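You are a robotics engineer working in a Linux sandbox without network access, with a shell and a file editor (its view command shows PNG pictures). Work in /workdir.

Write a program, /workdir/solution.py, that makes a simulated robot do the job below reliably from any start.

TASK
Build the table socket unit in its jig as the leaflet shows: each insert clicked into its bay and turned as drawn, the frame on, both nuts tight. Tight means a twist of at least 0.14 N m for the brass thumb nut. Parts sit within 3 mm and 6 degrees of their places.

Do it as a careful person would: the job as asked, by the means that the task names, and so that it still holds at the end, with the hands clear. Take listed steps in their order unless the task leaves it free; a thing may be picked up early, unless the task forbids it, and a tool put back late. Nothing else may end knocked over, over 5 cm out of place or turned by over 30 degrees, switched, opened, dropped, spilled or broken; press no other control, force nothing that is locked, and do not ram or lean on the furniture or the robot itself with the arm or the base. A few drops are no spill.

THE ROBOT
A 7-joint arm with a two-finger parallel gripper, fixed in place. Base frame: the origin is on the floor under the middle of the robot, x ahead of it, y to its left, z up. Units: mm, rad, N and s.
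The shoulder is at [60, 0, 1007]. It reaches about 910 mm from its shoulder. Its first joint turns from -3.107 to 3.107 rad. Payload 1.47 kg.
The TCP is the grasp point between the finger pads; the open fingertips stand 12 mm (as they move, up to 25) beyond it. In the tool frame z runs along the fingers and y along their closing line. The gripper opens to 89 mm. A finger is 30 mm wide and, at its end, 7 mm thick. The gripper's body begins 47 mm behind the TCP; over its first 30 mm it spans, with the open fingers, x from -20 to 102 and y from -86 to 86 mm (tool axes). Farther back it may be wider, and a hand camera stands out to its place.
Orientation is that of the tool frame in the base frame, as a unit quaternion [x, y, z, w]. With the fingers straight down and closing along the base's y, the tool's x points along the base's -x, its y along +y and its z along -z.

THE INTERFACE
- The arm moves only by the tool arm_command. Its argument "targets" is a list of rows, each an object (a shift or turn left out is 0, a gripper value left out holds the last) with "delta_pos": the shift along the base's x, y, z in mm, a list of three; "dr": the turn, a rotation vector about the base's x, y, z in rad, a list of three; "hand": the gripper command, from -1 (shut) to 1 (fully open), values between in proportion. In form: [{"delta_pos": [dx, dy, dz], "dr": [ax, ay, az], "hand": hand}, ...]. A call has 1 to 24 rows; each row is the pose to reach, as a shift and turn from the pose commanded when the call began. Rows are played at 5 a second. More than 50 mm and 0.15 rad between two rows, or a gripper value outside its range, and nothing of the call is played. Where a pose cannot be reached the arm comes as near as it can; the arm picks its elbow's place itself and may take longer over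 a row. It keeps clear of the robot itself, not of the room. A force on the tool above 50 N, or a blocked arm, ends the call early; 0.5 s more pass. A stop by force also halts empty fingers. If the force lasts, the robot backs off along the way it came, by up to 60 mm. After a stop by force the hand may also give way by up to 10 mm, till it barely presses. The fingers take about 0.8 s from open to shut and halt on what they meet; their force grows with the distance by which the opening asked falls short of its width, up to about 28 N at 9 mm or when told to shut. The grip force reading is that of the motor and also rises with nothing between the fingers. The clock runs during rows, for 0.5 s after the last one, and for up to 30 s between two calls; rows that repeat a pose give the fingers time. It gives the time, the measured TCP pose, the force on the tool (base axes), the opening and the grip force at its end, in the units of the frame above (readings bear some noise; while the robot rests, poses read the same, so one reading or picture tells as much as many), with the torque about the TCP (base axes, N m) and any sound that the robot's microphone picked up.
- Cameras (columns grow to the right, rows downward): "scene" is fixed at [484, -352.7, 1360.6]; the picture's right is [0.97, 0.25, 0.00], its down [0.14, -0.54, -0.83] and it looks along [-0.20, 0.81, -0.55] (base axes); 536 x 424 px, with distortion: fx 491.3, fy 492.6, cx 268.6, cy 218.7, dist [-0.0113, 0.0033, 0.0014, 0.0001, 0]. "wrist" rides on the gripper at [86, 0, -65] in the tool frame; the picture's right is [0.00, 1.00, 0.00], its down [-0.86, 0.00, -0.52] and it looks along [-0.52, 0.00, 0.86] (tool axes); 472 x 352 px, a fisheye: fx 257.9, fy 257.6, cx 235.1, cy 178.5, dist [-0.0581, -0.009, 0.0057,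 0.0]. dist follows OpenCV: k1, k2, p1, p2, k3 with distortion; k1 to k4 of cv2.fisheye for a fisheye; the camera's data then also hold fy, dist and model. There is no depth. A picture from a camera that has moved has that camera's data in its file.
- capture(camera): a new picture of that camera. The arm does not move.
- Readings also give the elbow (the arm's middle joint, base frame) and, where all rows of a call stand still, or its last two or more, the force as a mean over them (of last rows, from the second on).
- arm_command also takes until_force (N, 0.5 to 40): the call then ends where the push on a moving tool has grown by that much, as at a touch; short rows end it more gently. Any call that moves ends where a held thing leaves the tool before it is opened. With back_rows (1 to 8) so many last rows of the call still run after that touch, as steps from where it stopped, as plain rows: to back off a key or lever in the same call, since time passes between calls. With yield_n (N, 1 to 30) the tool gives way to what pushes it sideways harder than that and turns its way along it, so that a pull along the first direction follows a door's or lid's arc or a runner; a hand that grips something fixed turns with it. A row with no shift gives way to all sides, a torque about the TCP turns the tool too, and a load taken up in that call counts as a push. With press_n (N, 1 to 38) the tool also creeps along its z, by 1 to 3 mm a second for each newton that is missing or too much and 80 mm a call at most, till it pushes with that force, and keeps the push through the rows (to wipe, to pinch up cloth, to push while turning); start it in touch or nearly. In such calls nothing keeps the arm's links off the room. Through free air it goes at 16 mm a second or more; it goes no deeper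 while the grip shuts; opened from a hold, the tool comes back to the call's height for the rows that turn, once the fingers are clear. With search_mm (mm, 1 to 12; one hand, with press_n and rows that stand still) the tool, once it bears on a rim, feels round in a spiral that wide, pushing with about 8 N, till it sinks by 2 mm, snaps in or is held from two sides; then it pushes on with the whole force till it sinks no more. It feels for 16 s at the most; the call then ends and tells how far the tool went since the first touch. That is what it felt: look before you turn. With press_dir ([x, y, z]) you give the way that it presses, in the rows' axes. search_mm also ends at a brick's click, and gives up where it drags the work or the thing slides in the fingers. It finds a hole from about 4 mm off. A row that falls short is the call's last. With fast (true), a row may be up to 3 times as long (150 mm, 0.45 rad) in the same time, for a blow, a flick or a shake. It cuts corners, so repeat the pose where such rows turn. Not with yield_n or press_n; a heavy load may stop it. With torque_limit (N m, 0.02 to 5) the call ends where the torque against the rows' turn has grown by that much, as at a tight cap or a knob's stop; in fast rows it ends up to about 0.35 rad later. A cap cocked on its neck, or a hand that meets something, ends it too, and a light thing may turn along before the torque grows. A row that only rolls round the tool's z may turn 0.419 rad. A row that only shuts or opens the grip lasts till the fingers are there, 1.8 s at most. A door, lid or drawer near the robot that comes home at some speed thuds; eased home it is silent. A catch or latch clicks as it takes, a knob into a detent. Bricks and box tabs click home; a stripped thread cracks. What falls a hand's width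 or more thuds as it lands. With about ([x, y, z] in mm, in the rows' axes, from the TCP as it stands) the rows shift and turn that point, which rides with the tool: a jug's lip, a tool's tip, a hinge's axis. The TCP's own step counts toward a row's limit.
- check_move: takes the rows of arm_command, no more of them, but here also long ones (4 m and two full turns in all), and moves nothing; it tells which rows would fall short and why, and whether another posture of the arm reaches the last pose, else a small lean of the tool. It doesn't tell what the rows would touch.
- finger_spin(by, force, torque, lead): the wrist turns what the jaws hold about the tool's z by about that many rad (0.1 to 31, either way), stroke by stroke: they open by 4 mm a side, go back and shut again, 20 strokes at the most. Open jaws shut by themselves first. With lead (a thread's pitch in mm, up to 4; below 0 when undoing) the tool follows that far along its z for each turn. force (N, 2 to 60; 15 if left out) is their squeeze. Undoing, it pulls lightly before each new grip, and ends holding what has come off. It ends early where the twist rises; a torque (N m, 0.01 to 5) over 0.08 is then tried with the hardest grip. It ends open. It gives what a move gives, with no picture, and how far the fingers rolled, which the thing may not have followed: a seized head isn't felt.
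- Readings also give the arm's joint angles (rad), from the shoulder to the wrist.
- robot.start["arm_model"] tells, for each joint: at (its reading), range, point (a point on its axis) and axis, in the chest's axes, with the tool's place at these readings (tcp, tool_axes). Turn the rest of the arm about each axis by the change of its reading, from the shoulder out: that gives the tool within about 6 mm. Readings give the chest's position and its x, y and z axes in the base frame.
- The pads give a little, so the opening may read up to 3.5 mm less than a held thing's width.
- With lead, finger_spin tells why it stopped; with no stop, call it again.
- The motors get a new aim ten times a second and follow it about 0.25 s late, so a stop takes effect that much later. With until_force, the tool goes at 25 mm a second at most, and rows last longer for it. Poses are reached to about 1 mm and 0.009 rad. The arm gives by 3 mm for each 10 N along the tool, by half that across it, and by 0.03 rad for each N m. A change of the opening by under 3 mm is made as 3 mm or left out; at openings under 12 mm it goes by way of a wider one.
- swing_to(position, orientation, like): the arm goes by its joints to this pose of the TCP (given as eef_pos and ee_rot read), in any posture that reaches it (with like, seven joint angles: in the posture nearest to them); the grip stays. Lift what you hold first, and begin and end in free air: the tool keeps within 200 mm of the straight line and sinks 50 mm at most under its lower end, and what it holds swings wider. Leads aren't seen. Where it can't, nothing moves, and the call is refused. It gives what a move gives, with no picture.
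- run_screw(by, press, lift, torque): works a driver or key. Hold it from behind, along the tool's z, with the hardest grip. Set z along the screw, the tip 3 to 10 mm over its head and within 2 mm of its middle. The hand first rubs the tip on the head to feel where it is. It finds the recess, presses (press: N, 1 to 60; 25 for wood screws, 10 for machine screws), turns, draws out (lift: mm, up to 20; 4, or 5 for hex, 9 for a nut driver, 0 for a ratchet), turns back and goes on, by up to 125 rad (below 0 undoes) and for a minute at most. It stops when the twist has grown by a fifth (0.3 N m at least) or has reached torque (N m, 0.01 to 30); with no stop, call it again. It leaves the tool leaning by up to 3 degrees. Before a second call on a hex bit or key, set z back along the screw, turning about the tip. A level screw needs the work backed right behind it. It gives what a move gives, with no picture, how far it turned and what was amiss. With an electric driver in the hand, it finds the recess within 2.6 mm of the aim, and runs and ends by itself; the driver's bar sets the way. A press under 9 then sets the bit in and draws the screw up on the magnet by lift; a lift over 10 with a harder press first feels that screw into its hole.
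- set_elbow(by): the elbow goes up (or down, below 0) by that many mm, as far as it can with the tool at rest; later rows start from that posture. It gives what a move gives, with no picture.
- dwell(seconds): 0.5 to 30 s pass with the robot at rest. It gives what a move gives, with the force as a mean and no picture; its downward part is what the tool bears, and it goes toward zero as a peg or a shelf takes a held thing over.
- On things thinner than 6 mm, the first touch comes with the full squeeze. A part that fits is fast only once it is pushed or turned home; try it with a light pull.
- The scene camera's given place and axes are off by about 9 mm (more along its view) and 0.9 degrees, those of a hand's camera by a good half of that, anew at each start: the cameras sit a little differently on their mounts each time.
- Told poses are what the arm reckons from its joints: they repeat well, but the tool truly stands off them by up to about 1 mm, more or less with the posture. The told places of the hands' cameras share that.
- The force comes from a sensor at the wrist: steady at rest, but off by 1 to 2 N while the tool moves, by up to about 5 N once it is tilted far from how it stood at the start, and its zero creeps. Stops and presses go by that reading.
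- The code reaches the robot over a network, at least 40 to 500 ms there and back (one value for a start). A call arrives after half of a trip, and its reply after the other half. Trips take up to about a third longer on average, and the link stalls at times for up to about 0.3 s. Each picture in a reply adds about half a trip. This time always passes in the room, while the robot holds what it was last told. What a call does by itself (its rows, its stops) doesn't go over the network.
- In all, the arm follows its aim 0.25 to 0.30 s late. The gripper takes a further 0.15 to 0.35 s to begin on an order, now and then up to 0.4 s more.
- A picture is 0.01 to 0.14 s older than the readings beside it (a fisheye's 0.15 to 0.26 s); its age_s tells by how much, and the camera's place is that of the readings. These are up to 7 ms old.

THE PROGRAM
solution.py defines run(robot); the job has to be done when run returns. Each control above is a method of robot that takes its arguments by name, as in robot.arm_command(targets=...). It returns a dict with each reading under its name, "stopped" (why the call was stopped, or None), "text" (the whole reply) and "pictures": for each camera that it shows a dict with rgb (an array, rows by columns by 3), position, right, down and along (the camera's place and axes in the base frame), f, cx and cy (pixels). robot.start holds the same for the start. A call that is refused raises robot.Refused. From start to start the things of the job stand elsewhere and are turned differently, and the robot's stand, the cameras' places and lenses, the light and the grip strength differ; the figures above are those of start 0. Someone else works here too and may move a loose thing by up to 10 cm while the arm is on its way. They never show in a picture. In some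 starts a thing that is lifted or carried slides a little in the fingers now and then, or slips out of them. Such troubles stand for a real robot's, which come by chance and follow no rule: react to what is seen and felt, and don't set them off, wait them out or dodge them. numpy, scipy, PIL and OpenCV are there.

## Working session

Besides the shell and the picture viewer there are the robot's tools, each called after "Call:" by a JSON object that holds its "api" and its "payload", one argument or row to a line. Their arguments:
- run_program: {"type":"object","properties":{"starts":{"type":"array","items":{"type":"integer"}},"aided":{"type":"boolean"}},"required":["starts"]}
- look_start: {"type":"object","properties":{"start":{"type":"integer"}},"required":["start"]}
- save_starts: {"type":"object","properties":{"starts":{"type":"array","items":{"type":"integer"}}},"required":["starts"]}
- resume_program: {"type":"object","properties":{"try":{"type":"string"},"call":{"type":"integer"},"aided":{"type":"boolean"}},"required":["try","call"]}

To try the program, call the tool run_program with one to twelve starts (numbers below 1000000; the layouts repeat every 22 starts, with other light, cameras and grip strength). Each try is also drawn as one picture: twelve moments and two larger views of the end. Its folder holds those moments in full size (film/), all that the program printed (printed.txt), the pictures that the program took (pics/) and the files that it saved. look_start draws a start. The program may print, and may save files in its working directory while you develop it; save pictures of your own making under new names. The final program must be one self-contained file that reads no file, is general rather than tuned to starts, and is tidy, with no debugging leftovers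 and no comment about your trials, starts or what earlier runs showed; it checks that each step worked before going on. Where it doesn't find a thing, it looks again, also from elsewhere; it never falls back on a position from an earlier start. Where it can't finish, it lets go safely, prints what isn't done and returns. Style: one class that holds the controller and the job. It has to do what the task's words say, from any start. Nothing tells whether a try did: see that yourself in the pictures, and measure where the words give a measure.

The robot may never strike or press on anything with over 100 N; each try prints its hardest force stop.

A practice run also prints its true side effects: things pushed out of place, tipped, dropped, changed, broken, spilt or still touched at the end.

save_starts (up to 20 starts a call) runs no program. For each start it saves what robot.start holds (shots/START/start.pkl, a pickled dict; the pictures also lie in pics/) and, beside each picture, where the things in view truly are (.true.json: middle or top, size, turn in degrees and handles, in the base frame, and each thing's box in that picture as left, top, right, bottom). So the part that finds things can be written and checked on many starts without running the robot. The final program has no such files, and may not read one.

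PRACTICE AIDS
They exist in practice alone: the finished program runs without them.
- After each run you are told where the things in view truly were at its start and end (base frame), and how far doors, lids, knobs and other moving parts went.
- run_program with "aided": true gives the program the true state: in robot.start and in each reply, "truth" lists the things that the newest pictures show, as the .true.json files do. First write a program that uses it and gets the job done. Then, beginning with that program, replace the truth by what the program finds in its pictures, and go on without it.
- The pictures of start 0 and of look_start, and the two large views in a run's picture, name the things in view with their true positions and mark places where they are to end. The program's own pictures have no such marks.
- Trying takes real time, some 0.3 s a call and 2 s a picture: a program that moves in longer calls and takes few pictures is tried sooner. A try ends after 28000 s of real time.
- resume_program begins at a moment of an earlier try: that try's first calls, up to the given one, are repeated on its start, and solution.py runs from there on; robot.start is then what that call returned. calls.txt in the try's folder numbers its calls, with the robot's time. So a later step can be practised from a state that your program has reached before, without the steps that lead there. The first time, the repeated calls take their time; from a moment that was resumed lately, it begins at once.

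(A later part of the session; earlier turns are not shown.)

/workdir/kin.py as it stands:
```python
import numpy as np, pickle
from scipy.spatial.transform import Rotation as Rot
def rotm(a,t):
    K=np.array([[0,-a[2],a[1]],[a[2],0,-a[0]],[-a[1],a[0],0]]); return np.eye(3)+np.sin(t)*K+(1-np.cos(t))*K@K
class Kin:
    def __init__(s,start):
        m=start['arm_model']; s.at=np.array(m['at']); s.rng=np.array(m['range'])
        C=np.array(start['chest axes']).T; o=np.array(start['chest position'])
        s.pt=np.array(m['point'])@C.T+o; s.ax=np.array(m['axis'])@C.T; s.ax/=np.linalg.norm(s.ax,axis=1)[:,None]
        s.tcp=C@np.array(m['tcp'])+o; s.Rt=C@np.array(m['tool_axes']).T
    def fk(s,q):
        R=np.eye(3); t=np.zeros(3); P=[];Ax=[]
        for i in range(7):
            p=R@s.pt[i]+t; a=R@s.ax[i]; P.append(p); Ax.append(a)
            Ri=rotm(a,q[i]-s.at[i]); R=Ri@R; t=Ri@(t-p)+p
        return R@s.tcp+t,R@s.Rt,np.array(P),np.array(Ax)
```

Call:
{"api": "run_program", "payload": {
  "starts": [0,2,3,5,13,16],
  "aided": true
}}

```text
start 0: the program ran to its end; ended at 84 s after 59 calls; force stops 0; side effects: none; picture: runs/011_start0/film.png
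truly, at the start (base frame, mm): face frame middle [317.0, 392.0, 746.0], turned -51.0 degrees; white mains insert middle [381.0, 590.0, 756.0], turned -27.0 degrees; black charging insert middle [433.0, 212.0, 751.0], turned 129.0 degrees; blue network insert middle [145.0, 591.0, 751.0], turned 77.0 degrees; yellow video insert middle [107.0, 484.0, 751.0], turned 145.0 degrees; green audio insert middle [243.0, 669.0, 751.0], turned -10.0 degrees; red mains insert middle [618.0, 213.0, 756.0], turned 65.0 degrees; brass thumb nut middle [473.0, 504.0, 747.0], turned 134.0 degrees; brass thumb nut middle [511.0, 310.0, 747.0], turned -140.0 degrees; socket housing middle [364.0, 491.0, 773.0], turned -45.0 degrees
truly, at the end (base frame, mm): face frame middle [317.0, 392.0, 746.0], turned -51.0 degrees; white mains insert middle [381.0, 590.0, 756.0], turned -27.0 degrees; black charging insert middle [433.0, 212.0, 751.0], turned 129.0 degrees; blue network insert middle [145.0, 591.0, 751.0], turned 77.0 degrees; yellow video insert middle [107.0, 484.0, 751.0], turned 145.0 degrees; green audio insert middle [243.0, 669.0, 751.0], turned -10.0 degrees; red mains insert middle [618.0, 213.0, 756.0], turned 65.0 degrees; brass thumb nut middle [473.0, 504.0, 747.0], turned 134.0 degrees; brass thumb nut middle [511.0, 310.0, 747.0], turned -140.0 degrees; nut board middle [559.0, 339.0, 747.0], turned -45.0 degrees; leaking brown cell middle [725.0, 88.0, 762.0], turned -45.0 degrees; cell rest middle [725.0, 88.0, 750.0], turned -45.0 degrees; socket housing middle [364.0, 491.0, 773.0], turned -45.0 degrees; slim power pack middle [873.0, -60.0, 753.0], turned -45.0 degrees; leaflet middle [573.0, 639.0, 873.0], turned -44.0 degrees; leaflet middle [1063.0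, 130.0, 873.0], turned -45.0 degrees
s1 [-0.1  0.1  0. ] [ 1.04 -0.41  0.    2.5  -0.26  0.55  0.44] [1.012, -0.415, 0.03, 2.501, -0.23, 0.539, 0.422] None
s0 [ 0.2 -0.2  0. ] [ 1.58  0.06  0.    1.97 -0.54  0.79  1.12] [1.415, 0.058, 0.166, 1.972, -0.555, 0.794, 1.122] None
s2 [ 0.  -0.2  0.2] [ 0.38 -0.34  0.    2.42  0.37  0.59 -0.66] [0.386, -0.34, 0.0, 2.423, 0.367, 0.586, -0.656] None
c0 [ 0.2  0.2 -0.2] [ 1.02  0.37  0.    1.79 -0.    0.98  0.24] [0.997, 0.368, 0.03, 1.789, -0.012, 0.986, 0.246] None
c1 [ 0.3 -0.   0.1] [ 0.93  0.42  0.    1.76 -0.    0.96  1.72] [0.934, 0.417, -0.003, 1.763, 0.003, 0.962, 1.712] None
c2 [0.1 0.2 0.8] [ 1.02  0.45  0.    1.71 -0.    0.98  2.76] [1.023, 0.447, -0.007, 1.716, 0.003, 0.979, 2.758] None
c3 [-0.5 -0.2  0. ] [ 1.1   0.49  0.    1.65 -0.    1.   -1.26] [1.059, 0.49, 0.051, 1.649, -0.031, 1.002, -1.237] None
p_blue_network_insert [ 0.   0.7 -0.5] [ 1.43  0.55  0.    1.64 -0.    0.95  0.08] [1.438, 0.552, -0.01, 1.641, 0.0, 0.949, 0.086] None
p_green_audio_insert [ 0.3  0.4 -0.3] [ 1.3   0.95  0.    0.96 -0.    1.23  1.48] [1.306, 0.949, -0.003, 0.965, 0.003, 1.225, 1.48] None
p_yellow_video_insert [ 0.9 -0.1  0.3] [ 1.47  0.22  0.    2.14 -0.    0.78  2.08] [1.464, 0.215, 0.009, 2.145, -0.005, 0.778, 2.093] None
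p_white_mains_insert [0.1 0.3 0.2] [ 1.07  0.83  0.    1.16 -0.    1.15 -1.6 ] [1.049, 0.833, 0.038, 1.154, -0.031, 1.159, -1.583] None
p_face_frame [-0.3  0.3 -0.4] [ 0.99  0.18  0.    2.22 -0.    0.75  1.88] [0.998, 0.18, -0.009, 2.213, 0.007, 0.752, 1.88] None
p_brass_thumb_nut0 [ 0.2  0.3 -0.4] [ 0.88  0.75  0.    1.32 -0.    1.07  1.69] [0.894, 0.752, -0.014, 1.318, 0.01, 1.072, 1.681] None
p_brass_thumb_nut1 [ 0.2 -0.4 -0.2] [ 0.6   0.4   0.    1.89 -0.    0.85  1.47] [0.609, 0.4, -0.009, 1.895, 0.002, 0.845, 1.475] None
p_black_charging_insert [0.2 0.  0.3] [ 0.52  0.05  0.    2.36 -0.    0.73  1.41] [0.555, 0.052, -0.038, 2.358, 0.003, 0.735, 1.41] None
p_red_mains_insert [-0.2  0.   0.3] [ 0.36  0.54  0.    1.64 -0.    0.96  2.37] [0.372, 0.543, -0.009, 1.639, 0.007, 0.962, 2.367] None

start 2: the program ran to its end; ended at 92 s after 59 calls; force stops 0; side effects: none; picture: runs/011_start2/film.png
truly, at the start (base frame, mm): face frame middle [492.0, 168.0, 746.0], turned -93.0 degrees; white mains insert middle [645.0, 373.0, 756.0], turned 171.0 degrees; black charging insert middle [477.0, -174.0, 751.0], turned 167.0 degrees; blue network insert middle [740.0, 357.0, 751.0], turned -25.0 degrees; yellow video insert middle [737.0, 473.0, 751.0], turned -122.0 degrees; green audio insert middle [542.0, 352.0, 751.0], turned 125.0 degrees; red mains insert middle [550.0, -108.0, 756.0], turned 159.0 degrees; brass thumb nut middle [722.0, 150.0, 747.0], turned 28.0 degrees; brass thumb nut middle [729.0, 62.0, 747.0], turned -171.0 degrees; socket housing middle [655.0, 140.0, 773.0], turned -90.0 degrees; nut board middle [685.0, -105.0, 747.0], turned -90.0 degrees
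truly, at the end (base frame, mm): face frame middle [492.0, 168.0, 746.0], turned -93.0 degrees; white mains insert middle [645.0, 373.0, 756.0], turned 171.0 degrees; black charging insert middle [477.0, -174.0, 751.0], turned 167.0 degrees; blue network insert middle [740.0, 357.0, 751.0], turned -25.0 degrees; yellow video insert middle [737.0, 473.0, 751.0], turned -122.0 degrees; green audio insert middle [542.0, 352.0, 751.0], turned 125.0 degrees; red mains insert middle [550.0, -108.0, 756.0], turned 159.0 degrees; brass thumb nut middle [722.0, 150.0, 747.0], turned 28.0 degrees; brass thumb nut middle [729.0, 62.0, 747.0], turned -171.0 degrees; nut board middle [685.0, -105.0, 747.0], turned -90.0 degrees; leaking brown cell middle [625.0, -400.0, 762.0], turned -90.0 degrees; cell rest middle [625.0, -400.0, 750.0], turned -90.0 degrees; socket housing middle [655.0, 140.0, 773.0], turned -90.0 degrees
s1 [-0.   0.1  0. ] [ 0.16 -0.36  0.    2.46 -0.17  0.51  0.29] [0.161, -0.361, 0.002, 2.461, -0.164, 0.513, 0.279] None
s0 [ 0.1 -0.4 -0.6] [ 0.71  0.03  0.    2.01 -0.52  0.74  1.03] [0.632, 0.037, 0.077, 2.007, -0.525, 0.744, 1.037] None
s2 [-0.2  0.5 -0.4] [-0.45 -0.22  0.    2.31  0.41  0.6  -0.74] [-0.422, -0.222, -0.026, 2.314, 0.4, 0.586, -0.735] None
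c0 [ 0.1 -0.4  1. ] [ 0.24  0.48  0.    1.62 -0.    1.04  0.24] [0.234, 0.473, 0.005, 1.627, -0.002, 1.037, 0.239] None
c1 [-0.1  0.4 -0.2] [ 0.15  0.53  0.    1.59 -0.    1.02  1.72] [0.152, 0.527, -0.002, 1.59, 0.003, 1.025, 1.717] None
c2 [-0.1 -0.2 -0.1] [ 0.23  0.56  0.    1.54 -0.    1.04  2.76] [0.258, 0.562, -0.035, 1.536, 0.019, 1.045, 2.751] None
c3 [-0.2 -0.2 -0.1] [ 0.31  0.61  0.    1.46 -0.    1.07 -1.26] [0.284, 0.607, 0.031, 1.463, -0.023, 1.072, -1.248] None
p_yellow_video_insert [-0.3  0.  -0.3] [ 0.57  1.09  0.    0.97  0.59  0.51 -0.88] [0.567, 1.089, 0.01, 0.974, 0.586, 0.503, -0.88] None
p_white_mains_insert [0.6 0.9 1.2] [ 0.57  0.95  0.    0.95 -0.    1.24  0.72] [0.578, 0.963, -0.017, 0.922, 0.014, 1.264, 0.721] None
p_blue_network_insert [-0.1  0.5 -0.1] [ 0.43  1.06  0.    0.86  0.27  0.97 -0.83] [0.414, 1.056, 0.033, 0.869, 0.237, 0.96, -0.815] None
p_green_audio_insert [0.8 0.3 0.6] [ 0.63  0.55  0.    1.65 -0.    0.95  1.59] [0.644, 0.548, -0.016, 1.644, 0.009, 0.948, 1.587] None
p_face_frame [-0.6 -0.3  0.6] [ 0.37  0.16  0.    2.24 -0.    0.74 -1.15] [0.3, 0.157, 0.072, 2.241, -0.019, 0.742, -1.136] None
p_brass_thumb_nut0 [-0.5 -0.4 -0.1] [ 0.22  0.87  0.    1.11 -0.    1.16  1.31] [0.248, 0.869, -0.042, 1.117, 0.037, 1.155, 1.288] None
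p_brass_thumb_nut1 [0.3 0.8 0.1] [ 0.09  0.84  0.    1.17 -0.    1.13 -0.06] [0.086, 0.841, 0.014, 1.166, -0.012, 1.136, -0.056] None
p_red_mains_insert [0.6 0.8 1.1] [-0.22  0.25  0.    2.08 -0.    0.81 -1.42] [-0.229, 0.255, 0.014, 2.07, 0.0, 0.82, -1.421] None
p_black_charging_insert [0.4 0.1 0.7] [-0.4   0.12  0.    2.28 -0.    0.75 -0.17] [-0.323, 0.117, -0.07, 2.276, 0.0, 0.749, -0.168] None

start 3: the program ran to its end; ended at 86 s after 55 calls; force stops 0; side effects: none; picture: runs/011_start3/film.png
truly, at the start (base frame, mm): face frame middle [285.0, 282.0, 746.0], turned -77.0 degrees; white mains insert middle [99.0, 414.0, 756.0], turned -62.0 degrees; black charging insert middle [494.0, 151.0, 751.0], turned -53.0 degrees; blue network insert middle [191.0, 444.0, 751.0], turned -73.0 degrees; yellow video insert middle [372.0, 678.0, 751.0], turned -121.0 degrees; green audio insert middle [266.0, 556.0, 751.0], turned -76.0 degrees; red mains insert middle [717.0, 171.0, 756.0], turned 119.0 degrees; brass thumb nut middle [588.0, 188.0, 755.0], turned -106.0 degrees; brass thumb nut middle [468.0, 442.0, 747.0], turned -48.0 degrees; socket housing middle [400.0, 385.0, 773.0], turned -45.0 degrees
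truly, at the end (base frame, mm): face frame middle [285.0, 282.0, 746.0], turned -77.0 degrees; white mains insert middle [99.0, 414.0, 756.0], turned -62.0 degrees; black charging insert middle [494.0, 151.0, 751.0], turned -53.0 degrees; blue network insert middle [191.0, 444.0, 751.0], turned -73.0 degrees; yellow video insert middle [372.0, 678.0, 751.0], turned -121.0 degrees; green audio insert middle [266.0, 556.0, 751.0], turned -76.0 degrees; red mains insert middle [717.0, 171.0, 756.0], turned 119.0 degrees; brass thumb nut middle [588.0, 188.0, 755.0], turned -106.0 degrees; brass thumb nut middle [468.0, 442.0, 747.0], turned -48.0 degrees; nut board middle [556.0, 199.0, 747.0], turned -48.0 degrees; leaking brown cell middle [760.0, -18.0, 762.0], turned -45.0 degrees; cell rest middle [760.0, -18.0, 750.0], turned -45.0 degrees; leaflet middle [662.0, 485.0, 873.0], turned -42.0 degrees; cell cover middle [896.0, -154.0, 757.0], turned -45.0 degrees; socket housing middle [400.0, 385.0, 773.0], turned -45.0 degrees; leaflet middle [1099.0, 24.0, 873.0], turned -45.0 degrees
s1 [-0.3 -0.   0.2] [ 0.71 -0.77  0.    2.74  0.07  0.63 -0.12] [0.702, -0.766, 0.005, 2.735, 0.075, 0.637, -0.131] None
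s0 [ 0.8  0.  -0.4] [ 1.47 -0.41  0.    2.45 -0.51  0.73  1.01] [1.421, -0.41, 0.047, 2.452, -0.478, 0.728, 0.983] None
s2 [-0.1  0.4 -0.1] [ 0.   -0.3   0.    2.34  0.55  0.77 -1.12] [0.017, -0.297, -0.014, 2.344, 0.539, 0.768, -1.115] None
c0 [0.8 0.1 0.1] [0.85 0.17 0.   2.07 0.   0.91 0.06] [0.82, 0.168, 0.03, 2.07, -0.003, 0.902, 0.068] None
c1 [-0.4 -0.3  0. ] [0.75 0.25 0.   2.01 0.   0.89 1.54] [0.792, 0.246, -0.047, 2.011, 0.021, 0.887, 1.52] None
c2 [-0.1  0.1  0.3] [0.85 0.25 0.   2.01 0.   0.89 2.59] [0.899, 0.244, -0.052, 2.014, 0.012, 0.878, 2.59] None
c3 [-0.  -0.3 -0.4] [ 0.94  0.27  0.    1.98  0.    0.89 -1.41] [0.88, 0.267, 0.07, 1.984, -0.024, 0.892, -1.396] None
p_white_mains_insert [ 0.  -0.3 -0.1] [1.48 0.   0.   2.41 0.   0.73 2.56] [1.311, -0.002, 0.164, 2.409, 0.007, 0.731, 2.557] None
no view yellow video insert
p_green_audio_insert [0.  0.  0.2] [ 1.22  0.54  0.    1.67  0.    0.94 -0.6 ] [1.201, 0.536, 0.019, 1.663, -0.019, 0.944, -0.586] None
p_blue_network_insert [0.2 0.7 0.1] [ 1.28  0.15  0.    2.24  0.    0.76 -2.15] [1.278, 0.15, 0.003, 2.236, 0.007, 0.752, -2.166] None
p_face_frame [-0.3  0.9  0.1] [ 0.9  -0.15  0.    2.61  0.    0.68 -0.9 ] [0.902, -0.145, 0.002, 2.602, -0.01, 0.689, -0.885] None
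p_brass_thumb_nut1 [-0.2 -0.2  0.7] [ 0.83  0.57  0.    1.63  0.    0.95 -1.48] [0.843, 0.565, -0.019, 1.628, 0.003, 0.946, -1.473] None
p_black_charging_insert [0.4 1.  0.2] [ 0.34  0.14  0.    2.25  0.    0.75 -0.31] [0.354, 0.147, -0.017, 2.238, 0.002, 0.764, -0.312] None
p_brass_thumb_nut0 [-0.7  0.2 -0.1] [ 0.34  0.43  0.    1.82  0.    0.89 -0.95] [0.291, 0.428, 0.058, 1.824, -0.028, 0.892, -0.93] None
p_red_mains_insert [0.1 0.7 0.6] [ 0.25  0.86  0.    1.1   0.    1.18 -0.25] [0.257, 0.864, 0.0, 1.098, 0.0, 1.18, -0.251] None

start 5: the program ran to its end; ended at 89 s after 59 calls; force stops 0; side effects: none; picture: runs/011_start5/film.png
truly, at the start (base frame, mm): face frame middle [342.0, 438.0, 746.0], turned -48.0 degrees; white mains insert middle [207.0, 763.0, 756.0], turned -44.0 degrees; black charging insert middle [427.0, 226.0, 751.0], turned 167.0 degrees; blue network insert middle [246.0, 644.0, 751.0], turned -138.0 degrees; yellow video insert middle [257.0, 395.0, 751.0], turned -152.0 degrees; green audio insert middle [149.0, 629.0, 751.0], turned -9.0 degrees; red mains insert middle [508.0, 305.0, 756.0], turned -32.0 degrees; brass thumb nut middle [492.0, 601.0, 747.0], turned -76.0 degrees; brass thumb nut middle [574.0, 454.0, 747.0], turned -9.0 degrees
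truly, at the end (base frame, mm): face frame middle [342.0, 438.0, 746.0], turned -48.0 degrees; white mains insert middle [207.0, 763.0, 756.0], turned -44.0 degrees; black charging insert middle [427.0, 226.0, 751.0], turned 167.0 degrees; blue network insert middle [246.0, 644.0, 751.0], turned -138.0 degrees; yellow video insert middle [257.0, 395.0, 751.0], turned -152.0 degrees; green audio insert middle [149.0, 629.0, 751.0], turned -9.0 degrees; red mains insert middle [508.0, 305.0, 756.0], turned -32.0 degrees; brass thumb nut middle [574.0, 454.0, 747.0], turned -9.0 degrees; nut board middle [629.0, 339.0, 747.0], turned -45.0 degrees; socket housing middle [435.0, 491.0, 773.0], turned -45.0 degrees; leaking brown cell middle [796.0, 88.0, 762.0], turned -45.0 degrees; cell rest middle [795.0, 88.0, 750.0], turned -45.0 degrees; leaflet middle [613.0, 697.0, 873.0], turned -43.0 degrees
s1 [0.1 0.  0.5] [ 1.01 -0.16  0.    2.27 -0.24  0.51  0.4 ] [1.011, -0.166, 0.0, 2.272, -0.236, 0.518, 0.398] None
s0 [0.6 0.1 0. ] [ 1.49  0.24  0.    1.75 -0.49  0.78  0.99] [1.463, 0.236, 0.028, 1.756, -0.499, 0.78, 1.0] None
s2 [ 0.2  0.4 -0.1] [ 0.46 -0.12  0.    2.22  0.32  0.55 -0.56] [0.51, -0.115, -0.054, 2.211, 0.316, 0.555, -0.564] None
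c0 [-0.8  0.1 -0.3] [0.92 0.5  0.   1.59 0.   1.05 0.14] [0.911, 0.494, 0.019, 1.6, -0.021, 1.044, 0.159] None
c1 [ 0.2 -0.1 -0.1] [0.84 0.57 0.   1.53 0.   1.05 1.62] [0.85, 0.569, -0.016, 1.525, 0.007, 1.049, 1.62] None
c2 [0.3 0.3 0. ] [0.92 0.58 0.   1.5  0.   1.06 2.66] [0.927, 0.588, -0.009, 1.492, 0.0, 1.065, 2.662] None
c3 [0.5 0.2 0.1] [ 1.    0.62  0.    1.45  0.    1.08 -1.36] [0.976, 0.618, 0.03, 1.445, -0.021, 1.079, -1.346] None
p_white_mains_insert [-0.3  0.6  0. ] [ 1.43  1.1   0.    0.78 -0.24  0.99  0.73] [1.443, 1.107, -0.028, 0.766, -0.211, 0.997, 0.721] None
p_green_audio_insert [ 0.2 -0.2 -0.3] [1.43 0.68 0.   1.43 0.   1.03 1.59] [1.431, 0.682, -0.002, 1.428, 0.003, 1.033, 1.578] None
p_blue_network_insert [-0.8  0.8  0. ] [ 1.29  0.83  0.    1.18  0.    1.14 -2.59] [1.257, 0.829, 0.058, 1.175, -0.049, 1.138, -2.56] None
p_yellow_video_insert [0.  0.4 0.3] [ 1.11  0.09  0.    2.32  0.    0.74 -0.95] [1.148, 0.091, -0.038, 2.313, -0.002, 0.744, -0.942] None
p_brass_thumb_nut0 [ 0.   0.2 -0.8] [ 0.98  1.07  0.    0.79 -0.13  1.15 -2.36] [0.963, 1.065, 0.042, 0.81, -0.168, 1.138, -2.342] None
p_face_frame [ 0.4 -0.3 -0.1] [1.   0.33 0.   2.01 0.   0.81 0.27] [1.0, 0.328, -0.002, 2.0, -0.002, 0.819, 0.265] None
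p_brass_thumb_nut1 [-0.7 -0.3 -0.4] [0.72 0.91 0.   1.05 0.   1.19 2.45] [0.735, 0.902, -0.021, 1.061, 0.024, 1.176, 2.44] None
p_black_charging_insert [-0.5  0.1 -0.1] [ 0.55  0.06  0.    2.36  0.    0.73 -2.36] [0.469, 0.056, 0.082, 2.358, -0.003, 0.728, -2.363] None
p_red_mains_insert [-0.6  0.1 -0.2] [0.6  0.37 0.   1.91 0.   0.86 2.73] [0.627, 0.367, -0.03, 1.913, 0.012, 0.857, 2.721] None

start 13: the program ran to its end; ended at 96 s after 59 calls; force stops 0; side effects: none; picture: runs/011_start13/film.png
truly, at the start (base frame, mm): face frame middle [158.0, 412.0, 746.0], turned 160.0 degrees; white mains insert middle [53.0, 585.0, 756.0], turned -120.0 degrees; black charging insert middle [395.0, 279.0, 751.0], turned 142.0 degrees; blue network insert middle [26.0, 666.0, 751.0], turned -111.0 degrees; yellow video insert middle [171.0, 654.0, 751.0], turned 89.0 degrees; green audio insert middle [187.0, 764.0, 751.0], turned -21.0 degrees; red mains insert middle [468.0, 126.0, 756.0], turned -49.0 degrees; brass thumb nut middle [297.0, 593.0, 747.0], turned 41.0 degrees; brass thumb nut middle [337.0, 319.0, 747.0], turned -84.0 degrees; nut board middle [488.0, 339.0, 747.0], turned -45.0 degrees; socket housing middle [293.0, 491.0, 773.0], turned -45.0 degrees; leaflet middle [478.0, 602.0, 873.0], turned -48.0 degrees; leaking brown cell middle [654.0, 88.0, 762.0], turned -45.0 degrees; cell rest middle [654.0, 88.0, 750.0], turned -45.0 degrees
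truly, at the end (base frame, mm): face frame middle [158.0, 412.0, 746.0], turned 160.0 degrees; white mains insert middle [53.0, 585.0, 756.0], turned -120.0 degrees; black charging insert middle [395.0, 279.0, 751.0], turned 142.0 degrees; blue network insert middle [26.0, 666.0, 751.0], turned -111.0 degrees; yellow video insert middle [171.0, 654.0, 751.0], turned 89.0 degrees; green audio insert middle [187.0, 764.0, 751.0], turned -21.0 degrees; red mains insert middle [468.0, 126.0, 756.0], turned -49.0 degrees; brass thumb nut middle [297.0, 593.0, 747.0], turned 41.0 degrees; brass thumb nut middle [337.0, 319.0, 747.0], turned -84.0 degrees; leaking brown cell middle [654.0, 88.0, 762.0], turned -45.0 degrees; cell rest middle [654.0, 88.0, 750.0], turned -45.0 degrees; nut board middle [488.0, 339.0, 747.0], turned -45.0 degrees; cell cover middle [790.0, -48.0, 757.0], turned -45.0 degrees; socket housing middle [293.0, 491.0, 773.0], turned -45.0 degrees; slim power pack middle [803.0, -60.0, 753.0], turned -45.0 degrees
s1 [-0.6  0.1  0.1] [ 1.11 -0.47  0.    2.53 -0.3   0.58  0.53] [1.063, -0.473, 0.045, 2.539, -0.274, 0.571, 0.515] None
s0 [0.9 0.1 0. ] [ 1.64  0.05  0.    1.97 -0.56  0.82  1.17] [1.56, 0.051, 0.073, 1.979, -0.565, 0.812, 1.176] None
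s2 [ 0.4 -0.2 -0.7] [ 0.4  -0.44  0.    2.5   0.35  0.6  -0.62] [0.407, -0.438, 0.0, 2.508, 0.347, 0.588, -0.62] None
c0 [-0.2 -0.1  0. ] [ 1.14  0.26  0.    1.94 -0.    0.94  0.35] [1.115, 0.26, 0.028, 1.943, -0.01, 0.937, 0.363] None
c1 [-0.1  0.8 -0.6] [ 1.04  0.29  0.    1.94 -0.    0.91  1.82] [1.052, 0.298, -0.014, 1.937, 0.005, 0.908, 1.82] None
c2 [ 0.8 -0.4  0.1] [ 1.13  0.34  0.    1.88 -0.    0.93  2.87] [1.154, 0.34, -0.03, 1.876, 0.014, 0.927, 2.859] None
c3 [0.3 0.5 0. ] [ 1.21  0.4   0.    1.79 -0.    0.95 -1.14] [1.169, 0.401, 0.045, 1.785, -0.016, 0.956, -1.134] None
p_blue_network_insert [ 0.7  0.4 -0.3] [ 1.62  0.81  0.    1.21 -0.    1.12  0.42] [1.639, 0.812, -0.028, 1.204, 0.023, 1.124, 0.407] None
p_green_audio_insert [-0.2  0.3  1.5] [ 1.42  0.89  0.    1.27 -0.23  0.48  0.4 ] [1.422, 0.888, -0.005, 1.271, -0.215, 0.478, 0.384] None
p_white_mains_insert [-0.9 -0.6 -0.1] [ 1.58  0.5   0.    1.7  -0.    0.94 -2.61] [1.529, 0.504, 0.066, 1.702, -0.042, 0.939, -2.58] None
p_yellow_video_insert [0.3 0.  0.5] [ 1.4   0.79  0.    1.24 -0.    1.11 -1.72] [1.414, 0.791, -0.014, 1.241, 0.003, 1.107, -1.723] None
p_brass_thumb_nut0 [ 0.8  0.5 -0.6] [ 1.19  0.7   0.    1.41 -0.    1.03  2.05] [1.204, 0.702, -0.021, 1.405, 0.016, 1.035, 2.035] None
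p_face_frame [0.6 0.7 0.5] [ 1.34  0.04  0.    2.39 -0.    0.71  0.12] [1.278, 0.051, 0.061, 2.377, -0.012, 0.721, 0.12] None
p_brass_thumb_nut1 [-0.2  0.5  0. ] [ 0.86  0.04  0.    2.39 -0.    0.71 -2.39] [0.969, 0.04, -0.11, 2.391, -0.003, 0.709, -2.391] None
p_black_charging_insert [-0.3  0.1  0.2] [ 0.69  0.07  0.    2.34 -0.    0.73  1.36] [0.831, 0.073, -0.136, 2.334, 0.017, 0.738, 1.346] None
p_red_mains_insert [ 0.  -0.1 -0.1] [ 0.3   0.03  0.    2.37 -0.    0.74  2.72] [0.607, 0.037, -0.309, 2.365, 0.019, 0.742, 2.709] None

start 16: the program crashed; ended at 33 s after 23 calls; force stops 0; side effects: none; picture: runs/011_start16/film.png
truly, at the start (base frame, mm): face frame middle [242.0, 385.0, 746.0], turned -46.0 degrees; white mains insert middle [-76.0, 615.0, 756.0], turned -107.0 degrees; black charging insert middle [343.0, 209.0, 751.0], turned 2.0 degrees; blue network insert middle [71.0, 621.0, 751.0], turned 61.0 degrees; yellow video insert middle [54.0, 709.0, 751.0], turned 155.0 degrees; green audio insert middle [1.0, 583.0, 751.0], turned -80.0 degrees; red mains insert middle [236.0, 253.0, 756.0], turned 16.0 degrees; brass thumb nut middle [444.0, 379.0, 749.0], turned 152.0 degrees; brass thumb nut middle [397.0, 498.0, 747.0], turned -32.0 degrees
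truly, at the end (base frame, mm): face frame middle [242.0, 385.0, 746.0], turned -46.0 degrees; white mains insert middle [-76.0, 615.0, 756.0], turned -107.0 degrees; black charging insert middle [343.0, 209.0, 751.0], turned 2.0 degrees; blue network insert middle [71.0, 621.0, 751.0], turned 61.0 degrees; yellow video insert middle [54.0, 709.0, 751.0], turned 155.0 degrees; green audio insert middle [1.0, 583.0, 751.0], turned -80.0 degrees; red mains insert middle [236.0, 253.0, 756.0], turned 16.0 degrees; brass thumb nut middle [444.0, 379.0, 749.0], turned 152.0 degrees; brass thumb nut middle [397.0, 498.0, 747.0], turned -32.0 degrees; socket housing middle [293.0, 491.0, 773.0], turned -45.0 degrees; leaflet middle [406.0, 737.0, 873.0], turned -43.0 degrees; nut board middle [453.0, 339.0, 747.0], turned -22.0 degrees
s1 [-0.2  0.1 -0.3] [ 1.25 -0.64  0.    2.64 -0.38  0.69  0.71] [1.26, -0.637, -0.005, 2.635, -0.379, 0.688, 0.709] None
s0 [ 0.7 -0.2 -0.1] [ 1.77  0.01  0.    2.01 -0.58  0.89  1.3 ] [1.682, 0.01, 0.086, 2.009, -0.59, 0.892, 1.306] None
s2 [ 0.1  0.2 -0.3] [ 0.4  -0.69  0.    2.68  0.31  0.67 -0.58] [0.41, -0.691, -0.007, 2.679, 0.309, 0.67, -0.578] None
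c0 [ 0.1 -0.7  0.3] [ 1.14  0.26  0.    1.94 -0.    0.94  0.36] [1.115, 0.257, 0.026, 1.948, -0.009, 0.932, 0.361] None
c1 [-0.1 -0.1  0.1] [ 1.04  0.29  0.    1.94 -0.    0.91  1.82] [1.04, 0.295, -0.002, 1.939, 0.0, 0.908, 1.824] None
c2 [ 0.1 -0.2 -0.1] [ 1.13  0.34  0.    1.88 -0.    0.93  2.87] [1.14, 0.34, -0.014, 1.874, 0.007, 0.929, 2.868] None
c3 [-0.  -0.1  0.2] [ 1.21  0.4   0.    1.79 -0.    0.95 -1.14] [1.143, 0.398, 0.079, 1.791, -0.038, 0.955, -1.117] None
Traceback (most recent call last):
  File "solution.py", line 38, in run
    c=np.array(t['centre']); rng=np.random.default_rng(int(c[0]))
                                 ~~~~~~~~~~~~~~~~~~~~~^^^^^^^^^^^
  File "numpy/random/_generator.pyx", line 5082, in numpy.random._generator.default_rng
  File "numpy/random/_pcg64.pyx", line 123, in numpy.random._pcg64.PCG64.__init__
  File "numpy/random/bit_generator.pyx", line 535, in numpy.random.bit_generator.BitGenerator.__init__
  File "numpy/random/bit_generator.pyx", line 315, in numpy.random.bit_generator.SeedSequence.__init__
  File "numpy/random/bit_generator.pyx", line 389, in numpy.random.bit_generator.SeedSequence.get_assembled_entropy
  File "numpy/random/bit_generator.pyx", line 140, in numpy.random.bit_generator._coerce_to_uint32_array
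  File "numpy/random/bit_generator.pyx", line 70, in numpy.random.bit_generator._int_to_uint32_array
ValueError: expected non-negative integer
```

```bash
cd /workdir; sed -i "s/default_rng(int(c\[0\]))/default_rng(abs(int(c[0])))/; s/; print(name,(np.array.*$//" solution.py; grep -n "A.shot(name)" solution.py
```

```text
25:        A.move(p,R,hold=2); r=A.shot(name); note(r['truth'])
```

Call:
{"api": "run_program", "payload": {
  "starts": [16,1,4,7,8,11,14,17,19,20],
  "aided": true
}}

```text
start 16: the program ran to its end; ended at 84 s after 59 calls; force stops 0; side effects: none; picture: runs/012_start16/film.png
truly, at the start (base frame, mm): face frame middle [242.0, 385.0, 746.0], turned -46.0 degrees; white mains insert middle [-76.0, 615.0, 756.0], turned -107.0 degrees; black charging insert middle [343.0, 209.0, 751.0], turned 2.0 degrees; blue network insert middle [71.0, 621.0, 751.0], turned 61.0 degrees; yellow video insert middle [54.0, 709.0, 751.0], turned 155.0 degrees; green audio insert middle [1.0, 583.0, 751.0], turned -80.0 degrees; red mains insert middle [236.0, 253.0, 756.0], turned 16.0 degrees; brass thumb nut middle [444.0, 379.0, 749.0], turned 152.0 degrees; brass thumb nut middle [397.0, 498.0, 747.0], turned -32.0 degrees
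truly, at the end (base frame, mm): face frame middle [242.0, 385.0, 746.0], turned -46.0 degrees; white mains insert middle [-76.0, 615.0, 756.0], turned -107.0 degrees; black charging insert middle [343.0, 209.0, 751.0], turned 2.0 degrees; blue network insert middle [71.0, 621.0, 751.0], turned 61.0 degrees; yellow video insert middle [54.0, 709.0, 751.0], turned 155.0 degrees; green audio insert middle [1.0, 583.0, 751.0], turned -80.0 degrees; red mains insert middle [236.0, 253.0, 756.0], turned 16.0 degrees; brass thumb nut middle [444.0, 379.0, 749.0], turned 152.0 degrees; brass thumb nut middle [397.0, 498.0, 747.0], turned -32.0 degrees; nut board middle [453.0, 339.0, 747.0], turned -22.0 degrees; socket housing middle [293.0, 491.0, 773.0], turned -45.0 degrees; cell rest middle [654.0, 88.0, 750.0], turned -45.0 degrees

start 1: the program ran to its end; ended at 115 s after 59 calls; force stops 0; side effects: none; picture: runs/012_start1/film.png
truly, at the start (base frame, mm): face frame middle [347.0, 188.0, 746.0], turned 130.0 degrees; white mains insert middle [386.0, 283.0, 756.0], turned -121.0 degrees; black charging insert middle [581.0, 126.0, 751.0], turned 44.0 degrees; blue network insert middle [343.0, 638.0, 751.0], turned 74.0 degrees; yellow video insert middle [392.0, 551.0, 751.0], turned -33.0 degrees; green audio insert middle [536.0, 389.0, 751.0], turned -140.0 degrees; red mains insert middle [620.0, 306.0, 756.0], turned -110.0 degrees; brass thumb nut middle [510.0, 24.0, 747.0], turned 3.0 degrees; brass thumb nut middle [705.0, 236.0, 747.0], turned 135.0 degrees; socket housing middle [470.0, 315.0, 773.0], turned -45.0 degrees; leaflet middle [738.0, 398.0, 873.0], turned -43.0 degrees; nut board middle [665.0, 163.0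, 747.0], turned -45.0 degrees
truly, at the end (base frame, mm): face frame middle [347.0, 188.0, 746.0], turned 130.0 degrees; white mains insert middle [386.0, 283.0, 756.0], turned -121.0 degrees; black charging insert middle [581.0, 126.0, 751.0], turned 44.0 degrees; blue network insert middle [343.0, 638.0, 751.0], turned 74.0 degrees; yellow video insert middle [392.0, 551.0, 751.0], turned -33.0 degrees; green audio insert middle [536.0, 389.0, 751.0], turned -140.0 degrees; red mains insert middle [620.0, 306.0, 756.0], turned -110.0 degrees; brass thumb nut middle [510.0, 24.0, 747.0], turned 3.0 degrees; brass thumb nut middle [705.0, 236.0, 747.0], turned 135.0 degrees; nut board middle [665.0, 163.0, 747.0], turned -45.0 degrees; socket housing middle [470.0, 315.0, 773.0], turned -45.0 degrees; leaking brown cell middle [831.0, -88.0, 762.0], turned -45.0 degrees; cell rest middle [831.0, -88.0, 750.0], turned -45.0 degrees; leaflet middle [738.0, 398.0, 873.0], turned -43.0 degrees

start 4: the program ran to its end; ended at 86 s after 59 calls; force stops 0; side effects: none; picture: runs/012_start4/film.png
truly, at the start (base frame, mm): face frame middle [363.0, 412.0, 746.0], turned -46.0 degrees; white mains insert middle [317.0, 351.0, 756.0], turned 162.0 degrees; black charging insert middle [514.0, 269.0, 751.0], turned -44.0 degrees; blue network insert middle [247.0, 616.0, 751.0], turned -72.0 degrees; yellow video insert middle [303.0, 684.0, 751.0], turned -156.0 degrees; green audio insert middle [347.0, 618.0, 751.0], turned -151.0 degrees; red mains insert middle [692.0, 154.0, 756.0], turned -30.0 degrees; brass thumb nut middle [491.0, 539.0, 747.0], turned 80.0 degrees; brass thumb nut middle [480.0, 164.0, 747.0], turned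 -17.0 degrees; socket housing middle [470.0, 456.0, 773.0], turned -45.0 degrees; nut board middle [665.0, 304.0, 747.0], turned -45.0 degrees
truly, at the end (base frame, mm): face frame middle [363.0, 412.0, 746.0], turned -46.0 degrees; white mains insert middle [317.0, 351.0, 756.0], turned 162.0 degrees; black charging insert middle [514.0, 269.0, 751.0], turned -44.0 degrees; blue network insert middle [247.0, 616.0, 751.0], turned -72.0 degrees; yellow video insert middle [303.0, 684.0, 751.0], turned -156.0 degrees; green audio insert middle [347.0, 618.0, 751.0], turned -151.0 degrees; red mains insert middle [692.0, 154.0, 756.0], turned -30.0 degrees; brass thumb nut middle [491.0, 539.0, 747.0], turned 80.0 degrees; brass thumb nut middle [480.0, 164.0, 747.0], turned -17.0 degrees; nut board middle [665.0, 304.0, 747.0], turned -45.0 degrees; leaking brown cell middle [831.0, 53.0, 762.0], turned -45.0 degrees; cell rest middle [831.0, 53.0, 750.0], turned -45.0 degrees; cell cover middle [967.0, -83.0, 757.0], turned -45.0 degrees; socket housing middle [470.0, 456.0, 773.0], turned -45.0 degrees; slim power pack middle [979.0, -95.0, 753.0], turned -45.0 degrees

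start 7: the program ran to its end; ended at 105 s after 59 calls; force stops 0; side effects: none; picture: runs/012_start7/film.png
truly, at the start (base frame, mm): face frame middle [460.0, 276.0, 746.0], turned -115.0 degrees; white mains insert middle [704.0, 300.0, 756.0], turned -178.0 degrees; black charging insert middle [685.0, 182.0, 751.0], turned -119.0 degrees; blue network insert middle [640.0, 475.0, 751.0], turned -120.0 degrees; yellow video insert middle [511.0, 465.0, 751.0], turned 179.0 degrees; green audio insert middle [690.0, 402.0, 751.0], turned 56.0 degrees; red mains insert middle [465.0, 94.0, 756.0], turned 66.0 degrees; brass thumb nut middle [696.0, 11.0, 747.0], turned -147.0 degrees; brass thumb nut middle [745.0, -36.0, 747.0], turned 103.0 degrees; nut board middle [635.0, -5.0, 747.0], turned -90.0 degrees; leaking brown cell middle [575.0, -300.0, 762.0], turned -90.0 degrees; cell rest middle [575.0, -300.0, 750.0], turned -90.0 degrees; socket housing middle [605.0, 240.0, 773.0], turned -90.0 degrees
truly, at the end (base frame, mm): face frame middle [460.0, 276.0, 746.0], turned -115.0 degrees; white mains insert middle [704.0, 300.0, 756.0], turned -178.0 degrees; black charging insert middle [685.0, 182.0, 751.0], turned -119.0 degrees; blue network insert middle [640.0, 475.0, 751.0], turned -120.0 degrees; yellow video insert middle [511.0, 465.0, 751.0], turned 179.0 degrees; green audio insert middle [690.0, 402.0, 751.0], turned 56.0 degrees; red mains insert middle [465.0, 94.0, 756.0], turned 66.0 degrees; brass thumb nut middle [696.0, 11.0, 747.0], turned -147.0 degrees; brass thumb nut middle [745.0, -36.0, 747.0], turned 103.0 degrees; nut board middle [635.0, -5.0, 747.0], turned -90.0 degrees; leaflet middle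 [853.0, 215.0, 873.0], turned -87.0 degrees; socket housing middle [605.0, 240.0, 773.0], turned -90.0 degrees; leaking brown cell middle [575.0, -300.0, 762.0], turned -90.0 degrees; cell rest middle [575.0, -300.0, 750.0], turned -90.0 degrees

start 8: the program ran to its end; ended at 75 s after 59 calls; force stops 0; side effects: none; picture: runs/012_start8/film.png
truly, at the start (base frame, mm): face frame middle [326.0, 208.0, 746.0], turned 129.0 degrees; white mains insert middle [472.0, 454.0, 756.0], turned -61.0 degrees; black charging insert middle [645.0, 222.0, 751.0], turned 119.0 degrees; blue network insert middle [132.0, 570.0, 751.0], turned -93.0 degrees; yellow video insert middle [16.0, 505.0, 751.0], turned -67.0 degrees; green audio insert middle [209.0, 543.0, 751.0], turned -130.0 degrees; red mains insert middle [367.0, 571.0, 756.0], turned 9.0 degrees; brass thumb nut middle [508.0, 387.0, 747.0], turned -60.0 degrees; brass thumb nut middle [406.0, 270.0, 747.0], turned -58.0 degrees; socket housing middle [364.0, 421.0, 773.0], turned -45.0 degrees; nut board middle [559.0, 269.0, 747.0], turned -45.0 degrees
truly, at the end (base frame, mm): face frame middle [326.0, 208.0, 746.0], turned 129.0 degrees; white mains insert middle [472.0, 454.0, 756.0], turned -61.0 degrees; black charging insert middle [645.0, 222.0, 751.0], turned 119.0 degrees; blue network insert middle [132.0, 570.0, 751.0], turned -93.0 degrees; yellow video insert middle [16.0, 505.0, 751.0], turned -67.0 degrees; green audio insert middle [209.0, 543.0, 751.0], turned -130.0 degrees; red mains insert middle [367.0, 571.0, 756.0], turned 9.0 degrees; brass thumb nut middle [508.0, 387.0, 747.0], turned -60.0 degrees; brass thumb nut middle [406.0,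 270.0, 747.0], turned -58.0 degrees; nut board middle [559.0, 269.0, 747.0], turned -45.0 degrees; leaking brown cell middle [725.0, 18.0, 762.0], turned -45.0 degrees; cell rest middle [725.0, 18.0, 750.0], turned -45.0 degrees; socket housing middle [364.0, 421.0, 773.0], turned -45.0 degrees; leaflet middle [572.0, 586.0, 873.0], turned -47.0 degrees; cell cover middle [861.0, -119.0, 757.0], turned -45.0 degrees; leaflet middle [1063.0, 59.0, 873.0], turned -45.0 degrees

start 11: the program ran to its end; ended at 89 s after 59 calls; force stops 0; side effects: none; picture: runs/012_start11/film.png
truly, at the start (base frame, mm): face frame middle [235.0, 399.0, 746.0], turned 147.0 degrees; white mains insert middle [165.0, 591.0, 756.0], turned -117.0 degrees; black charging insert middle [477.0, 110.0, 751.0], turned -172.0 degrees; blue network insert middle [192.0, 649.0, 751.0], turned -134.0 degrees; yellow video insert middle [165.0, 740.0, 751.0], turned -60.0 degrees; green audio insert middle [111.0, 652.0, 751.0], turned 29.0 degrees; red mains insert middle [413.0, 557.0, 756.0], turned -50.0 degrees; brass thumb nut middle [542.0, 257.0, 747.0], turned -13.0 degrees; brass thumb nut middle [619.0, 363.0, 747.0], turned -64.0 degrees; socket housing middle [364.0, 491.0, 773.0], turned -45.0 degrees
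truly, at the end (base frame, mm): face frame middle [235.0, 399.0, 746.0], turned 147.0 degrees; white mains insert middle [165.0, 591.0, 756.0], turned -117.0 degrees; black charging insert middle [477.0, 110.0, 751.0], turned -172.0 degrees; blue network insert middle [192.0, 649.0, 751.0], turned -134.0 degrees; yellow video insert middle [165.0, 740.0, 751.0], turned -60.0 degrees; green audio insert middle [111.0, 652.0, 751.0], turned 29.0 degrees; red mains insert middle [413.0, 557.0, 756.0], turned -50.0 degrees; brass thumb nut middle [542.0, 257.0, 747.0], turned -13.0 degrees; brass thumb nut middle [619.0, 363.0, 747.0], turned -64.0 degrees; leaking brown cell middle [725.0, 88.0, 762.0], turned -45.0 degrees; nut board middle [559.0, 339.0, 747.0], turned -45.0 degrees; cell rest middle [725.0, 88.0, 750.0], turned -45.0 degrees; socket housing middle [364.0, 491.0, 773.0], turned -45.0 degrees; cell cover middle [861.0, -48.0, 757.0], turned -45.0 degrees

start 14: the program ran to its end; ended at 88 s after 59 calls; force stops 0; side effects: none; picture: runs/012_start14/film.png
truly, at the start (base frame, mm): face frame middle [294.0, 512.0, 746.0], turned -48.0 degrees; white mains insert middle [203.0, 693.0, 756.0], turned -17.0 degrees; black charging insert middle [495.0, 283.0, 751.0], turned 92.0 degrees; blue network insert middle [140.0, 522.0, 751.0], turned -54.0 degrees; yellow video insert middle [230.0, 440.0, 751.0], turned 72.0 degrees; green audio insert middle [137.0, 608.0, 751.0], turned 71.0 degrees; red mains insert middle [403.0, 296.0, 756.0], turned 176.0 degrees; brass thumb nut middle [569.0, 494.0, 747.0], turned 113.0 degrees; brass thumb nut middle [616.0, 245.0, 747.0], turned -119.0 degrees; nut board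 middle [594.0, 375.0, 747.0], turned -45.0 degrees; leaking brown cell middle [760.0, 124.0, 762.0], turned -45.0 degrees; cell rest middle [760.0, 124.0, 750.0], turned -45.0 degrees
truly, at the end (base frame, mm): face frame middle [294.0, 512.0, 746.0], turned -48.0 degrees; white mains insert middle [203.0, 693.0, 756.0], turned -17.0 degrees; black charging insert middle [495.0, 283.0, 751.0], turned 92.0 degrees; blue network insert middle [140.0, 522.0, 751.0], turned -54.0 degrees; yellow video insert middle [230.0, 440.0, 751.0], turned 72.0 degrees; green audio insert middle [137.0, 608.0, 751.0], turned 71.0 degrees; red mains insert middle [403.0, 296.0, 756.0], turned 176.0 degrees; brass thumb nut middle [569.0, 494.0, 747.0], turned 113.0 degrees; brass thumb nut middle [616.0, 245.0, 747.0], turned -119.0 degrees; nut board middle [594.0, 375.0, 747.0], turned -45.0 degrees; leaking brown cell middle [760.0, 124.0, 762.0], turned -45.0 degrees; cell rest middle [760.0, 124.0, 750.0], turned -45.0 degrees; socket housing middle [400.0, 527.0, 773.0], turned -45.0 degrees; cell cover middle [896.0, -13.0, 757.0], turned -45.0 degrees; slim power pack middle [909.0, -25.0, 753.0], turned -45.0 degrees

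start 17: the program ran to its end; ended at 93 s after 55 calls; force stops 0; side effects: none; picture: runs/012_start17/film.png
truly, at the start (base frame, mm): face frame middle [339.0, 286.0, 746.0], turned -41.0 degrees; white mains insert middle [163.0, 462.0, 756.0], turned -42.0 degrees; black charging insert middle [698.0, 365.0, 751.0], turned 21.0 degrees; blue network insert middle [454.0, 466.0, 751.0], turned 129.0 degrees; yellow video insert middle [277.0, 226.0, 751.0], turned 86.0 degrees; green audio insert middle [379.0, 529.0, 751.0], turned -97.0 degrees; red mains insert middle [517.0, 393.0, 756.0], turned 113.0 degrees; brass thumb nut middle [551.0, 89.0, 747.0], turned -15.0 degrees; brass thumb nut middle [562.0, 178.0, 747.0], turned 112.0 degrees; socket housing middle [400.0, 385.0, 773.0], turned -45.0 degrees; nut board middle [594.0, 233.0, 747.0], turned -45.0 degrees
truly, at the end (base frame, mm): face frame middle [339.0, 286.0, 746.0], turned -41.0 degrees; white mains insert middle [163.0, 462.0, 756.0], turned -42.0 degrees; black charging insert middle [698.0, 365.0, 751.0], turned 21.0 degrees; blue network insert middle [454.0, 466.0, 751.0], turned 129.0 degrees; yellow video insert middle [277.0, 226.0, 751.0], turned 86.0 degrees; green audio insert middle [379.0, 529.0, 751.0], turned -97.0 degrees; red mains insert middle [517.0, 393.0, 756.0], turned 113.0 degrees; brass thumb nut middle [551.0, 89.0, 747.0], turned -15.0 degrees; brass thumb nut middle [562.0, 178.0, 747.0], turned 112.0 degrees; nut board middle [594.0, 233.0, 747.0], turned -45.0 degrees; leaking brown cell middle [760.0, -18.0, 762.0], turned -45.0 degrees; cell rest middle [760.0, -18.0, 750.0], turned -45.0 degrees; socket housing middle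 [400.0, 385.0, 773.0], turned -45.0 degrees
no view black charging insert

start 19: the program ran to its end; ended at 99 s after 59 calls; force stops 0; side effects: none; picture: runs/012_start19/film.png
truly, at the start (base frame, mm): face frame middle [585.0, 64.0, 746.0], turned -93.0 degrees; white mains insert middle [712.0, 348.0, 756.0], turned 73.0 degrees; black charging insert middle [515.0, 30.0, 751.0], turned 9.0 degrees; blue network insert middle [512.0, 232.0, 751.0], turned -13.0 degrees; yellow video insert middle [801.0, 342.0, 751.0], turned 0.0 degrees; green audio insert middle [624.0, 303.0, 751.0], turned -110.0 degrees; red mains insert middle [576.0, -127.0, 756.0], turned -163.0 degrees; brass thumb nut middle [658.0, -154.0, 747.0], turned 18.0 degrees; brass thumb nut middle [550.0, -211.0, 747.0], turned 171.0 degrees; leaking brown cell middle [675.0, -450.0, 762.0], turned -90.0 degrees
truly, at the end (base frame, mm): face frame middle [585.0, 64.0, 746.0], turned -93.0 degrees; white mains insert middle [712.0, 348.0, 756.0], turned 73.0 degrees; black charging insert middle [515.0, 30.0, 751.0], turned 9.0 degrees; blue network insert middle [512.0, 232.0, 751.0], turned -13.0 degrees; yellow video insert middle [801.0, 342.0, 751.0], turned 0.0 degrees; green audio insert middle [624.0, 303.0, 751.0], turned -110.0 degrees; red mains insert middle [576.0, -127.0, 756.0], turned -163.0 degrees; brass thumb nut middle [658.0, -154.0, 747.0], turned 18.0 degrees; brass thumb nut middle [550.0, -211.0, 747.0], turned 171.0 degrees; nut board middle [735.0, -155.0, 747.0], turned -90.0 degrees; cell rest middle [675.0, -450.0, 750.0], turned -90.0 degrees; socket housing middle [705.0, 90.0, 773.0], turned -90.0 degrees

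start 20: the program ran to its end; ended at 96 s after 59 calls; force stops 0; side effects: none; picture: runs/012_start20/film.png
truly, at the start (base frame, mm): face frame middle [255.0, 376.0, 746.0], turned -44.0 degrees; white mains insert middle [122.0, 640.0, 756.0], turned 56.0 degrees; black charging insert middle [511.0, 483.0, 751.0], turned -4.0 degrees; blue network insert middle [460.0, 530.0, 751.0], turned -10.0 degrees; yellow video insert middle [184.0, 682.0, 751.0], turned 37.0 degrees; green audio insert middle [142.0, 561.0, 751.0], turned 4.0 degrees; red mains insert middle [439.0, 324.0, 756.0], turned 84.0 degrees; brass thumb nut middle [356.0, 398.0, 747.0], turned 77.0 degrees; brass thumb nut middle [385.0, 239.0, 747.0], turned -62.0 degrees; socket housing middle [364.0, 491.0, 773.0], turned -45.0 degrees
truly, at the end (base frame, mm): face frame middle [255.0, 376.0, 746.0], turned -44.0 degrees; white mains insert middle [122.0, 640.0, 756.0], turned 56.0 degrees; black charging insert middle [511.0, 483.0, 751.0], turned -4.0 degrees; blue network insert middle [460.0, 530.0, 751.0], turned -10.0 degrees; yellow video insert middle [184.0, 682.0, 751.0], turned 37.0 degrees; green audio insert middle [142.0, 561.0, 751.0], turned 4.0 degrees; red mains insert middle [439.0, 324.0, 756.0], turned 84.0 degrees; brass thumb nut middle [356.0, 398.0, 747.0], turned 77.0 degrees; brass thumb nut middle [385.0, 239.0, 747.0], turned -62.0 degrees; nut board middle [559.0, 339.0, 747.0], turned -45.0 degrees; socket housing middle [364.0, 491.0, 773.0], turned -45.0 degrees
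```

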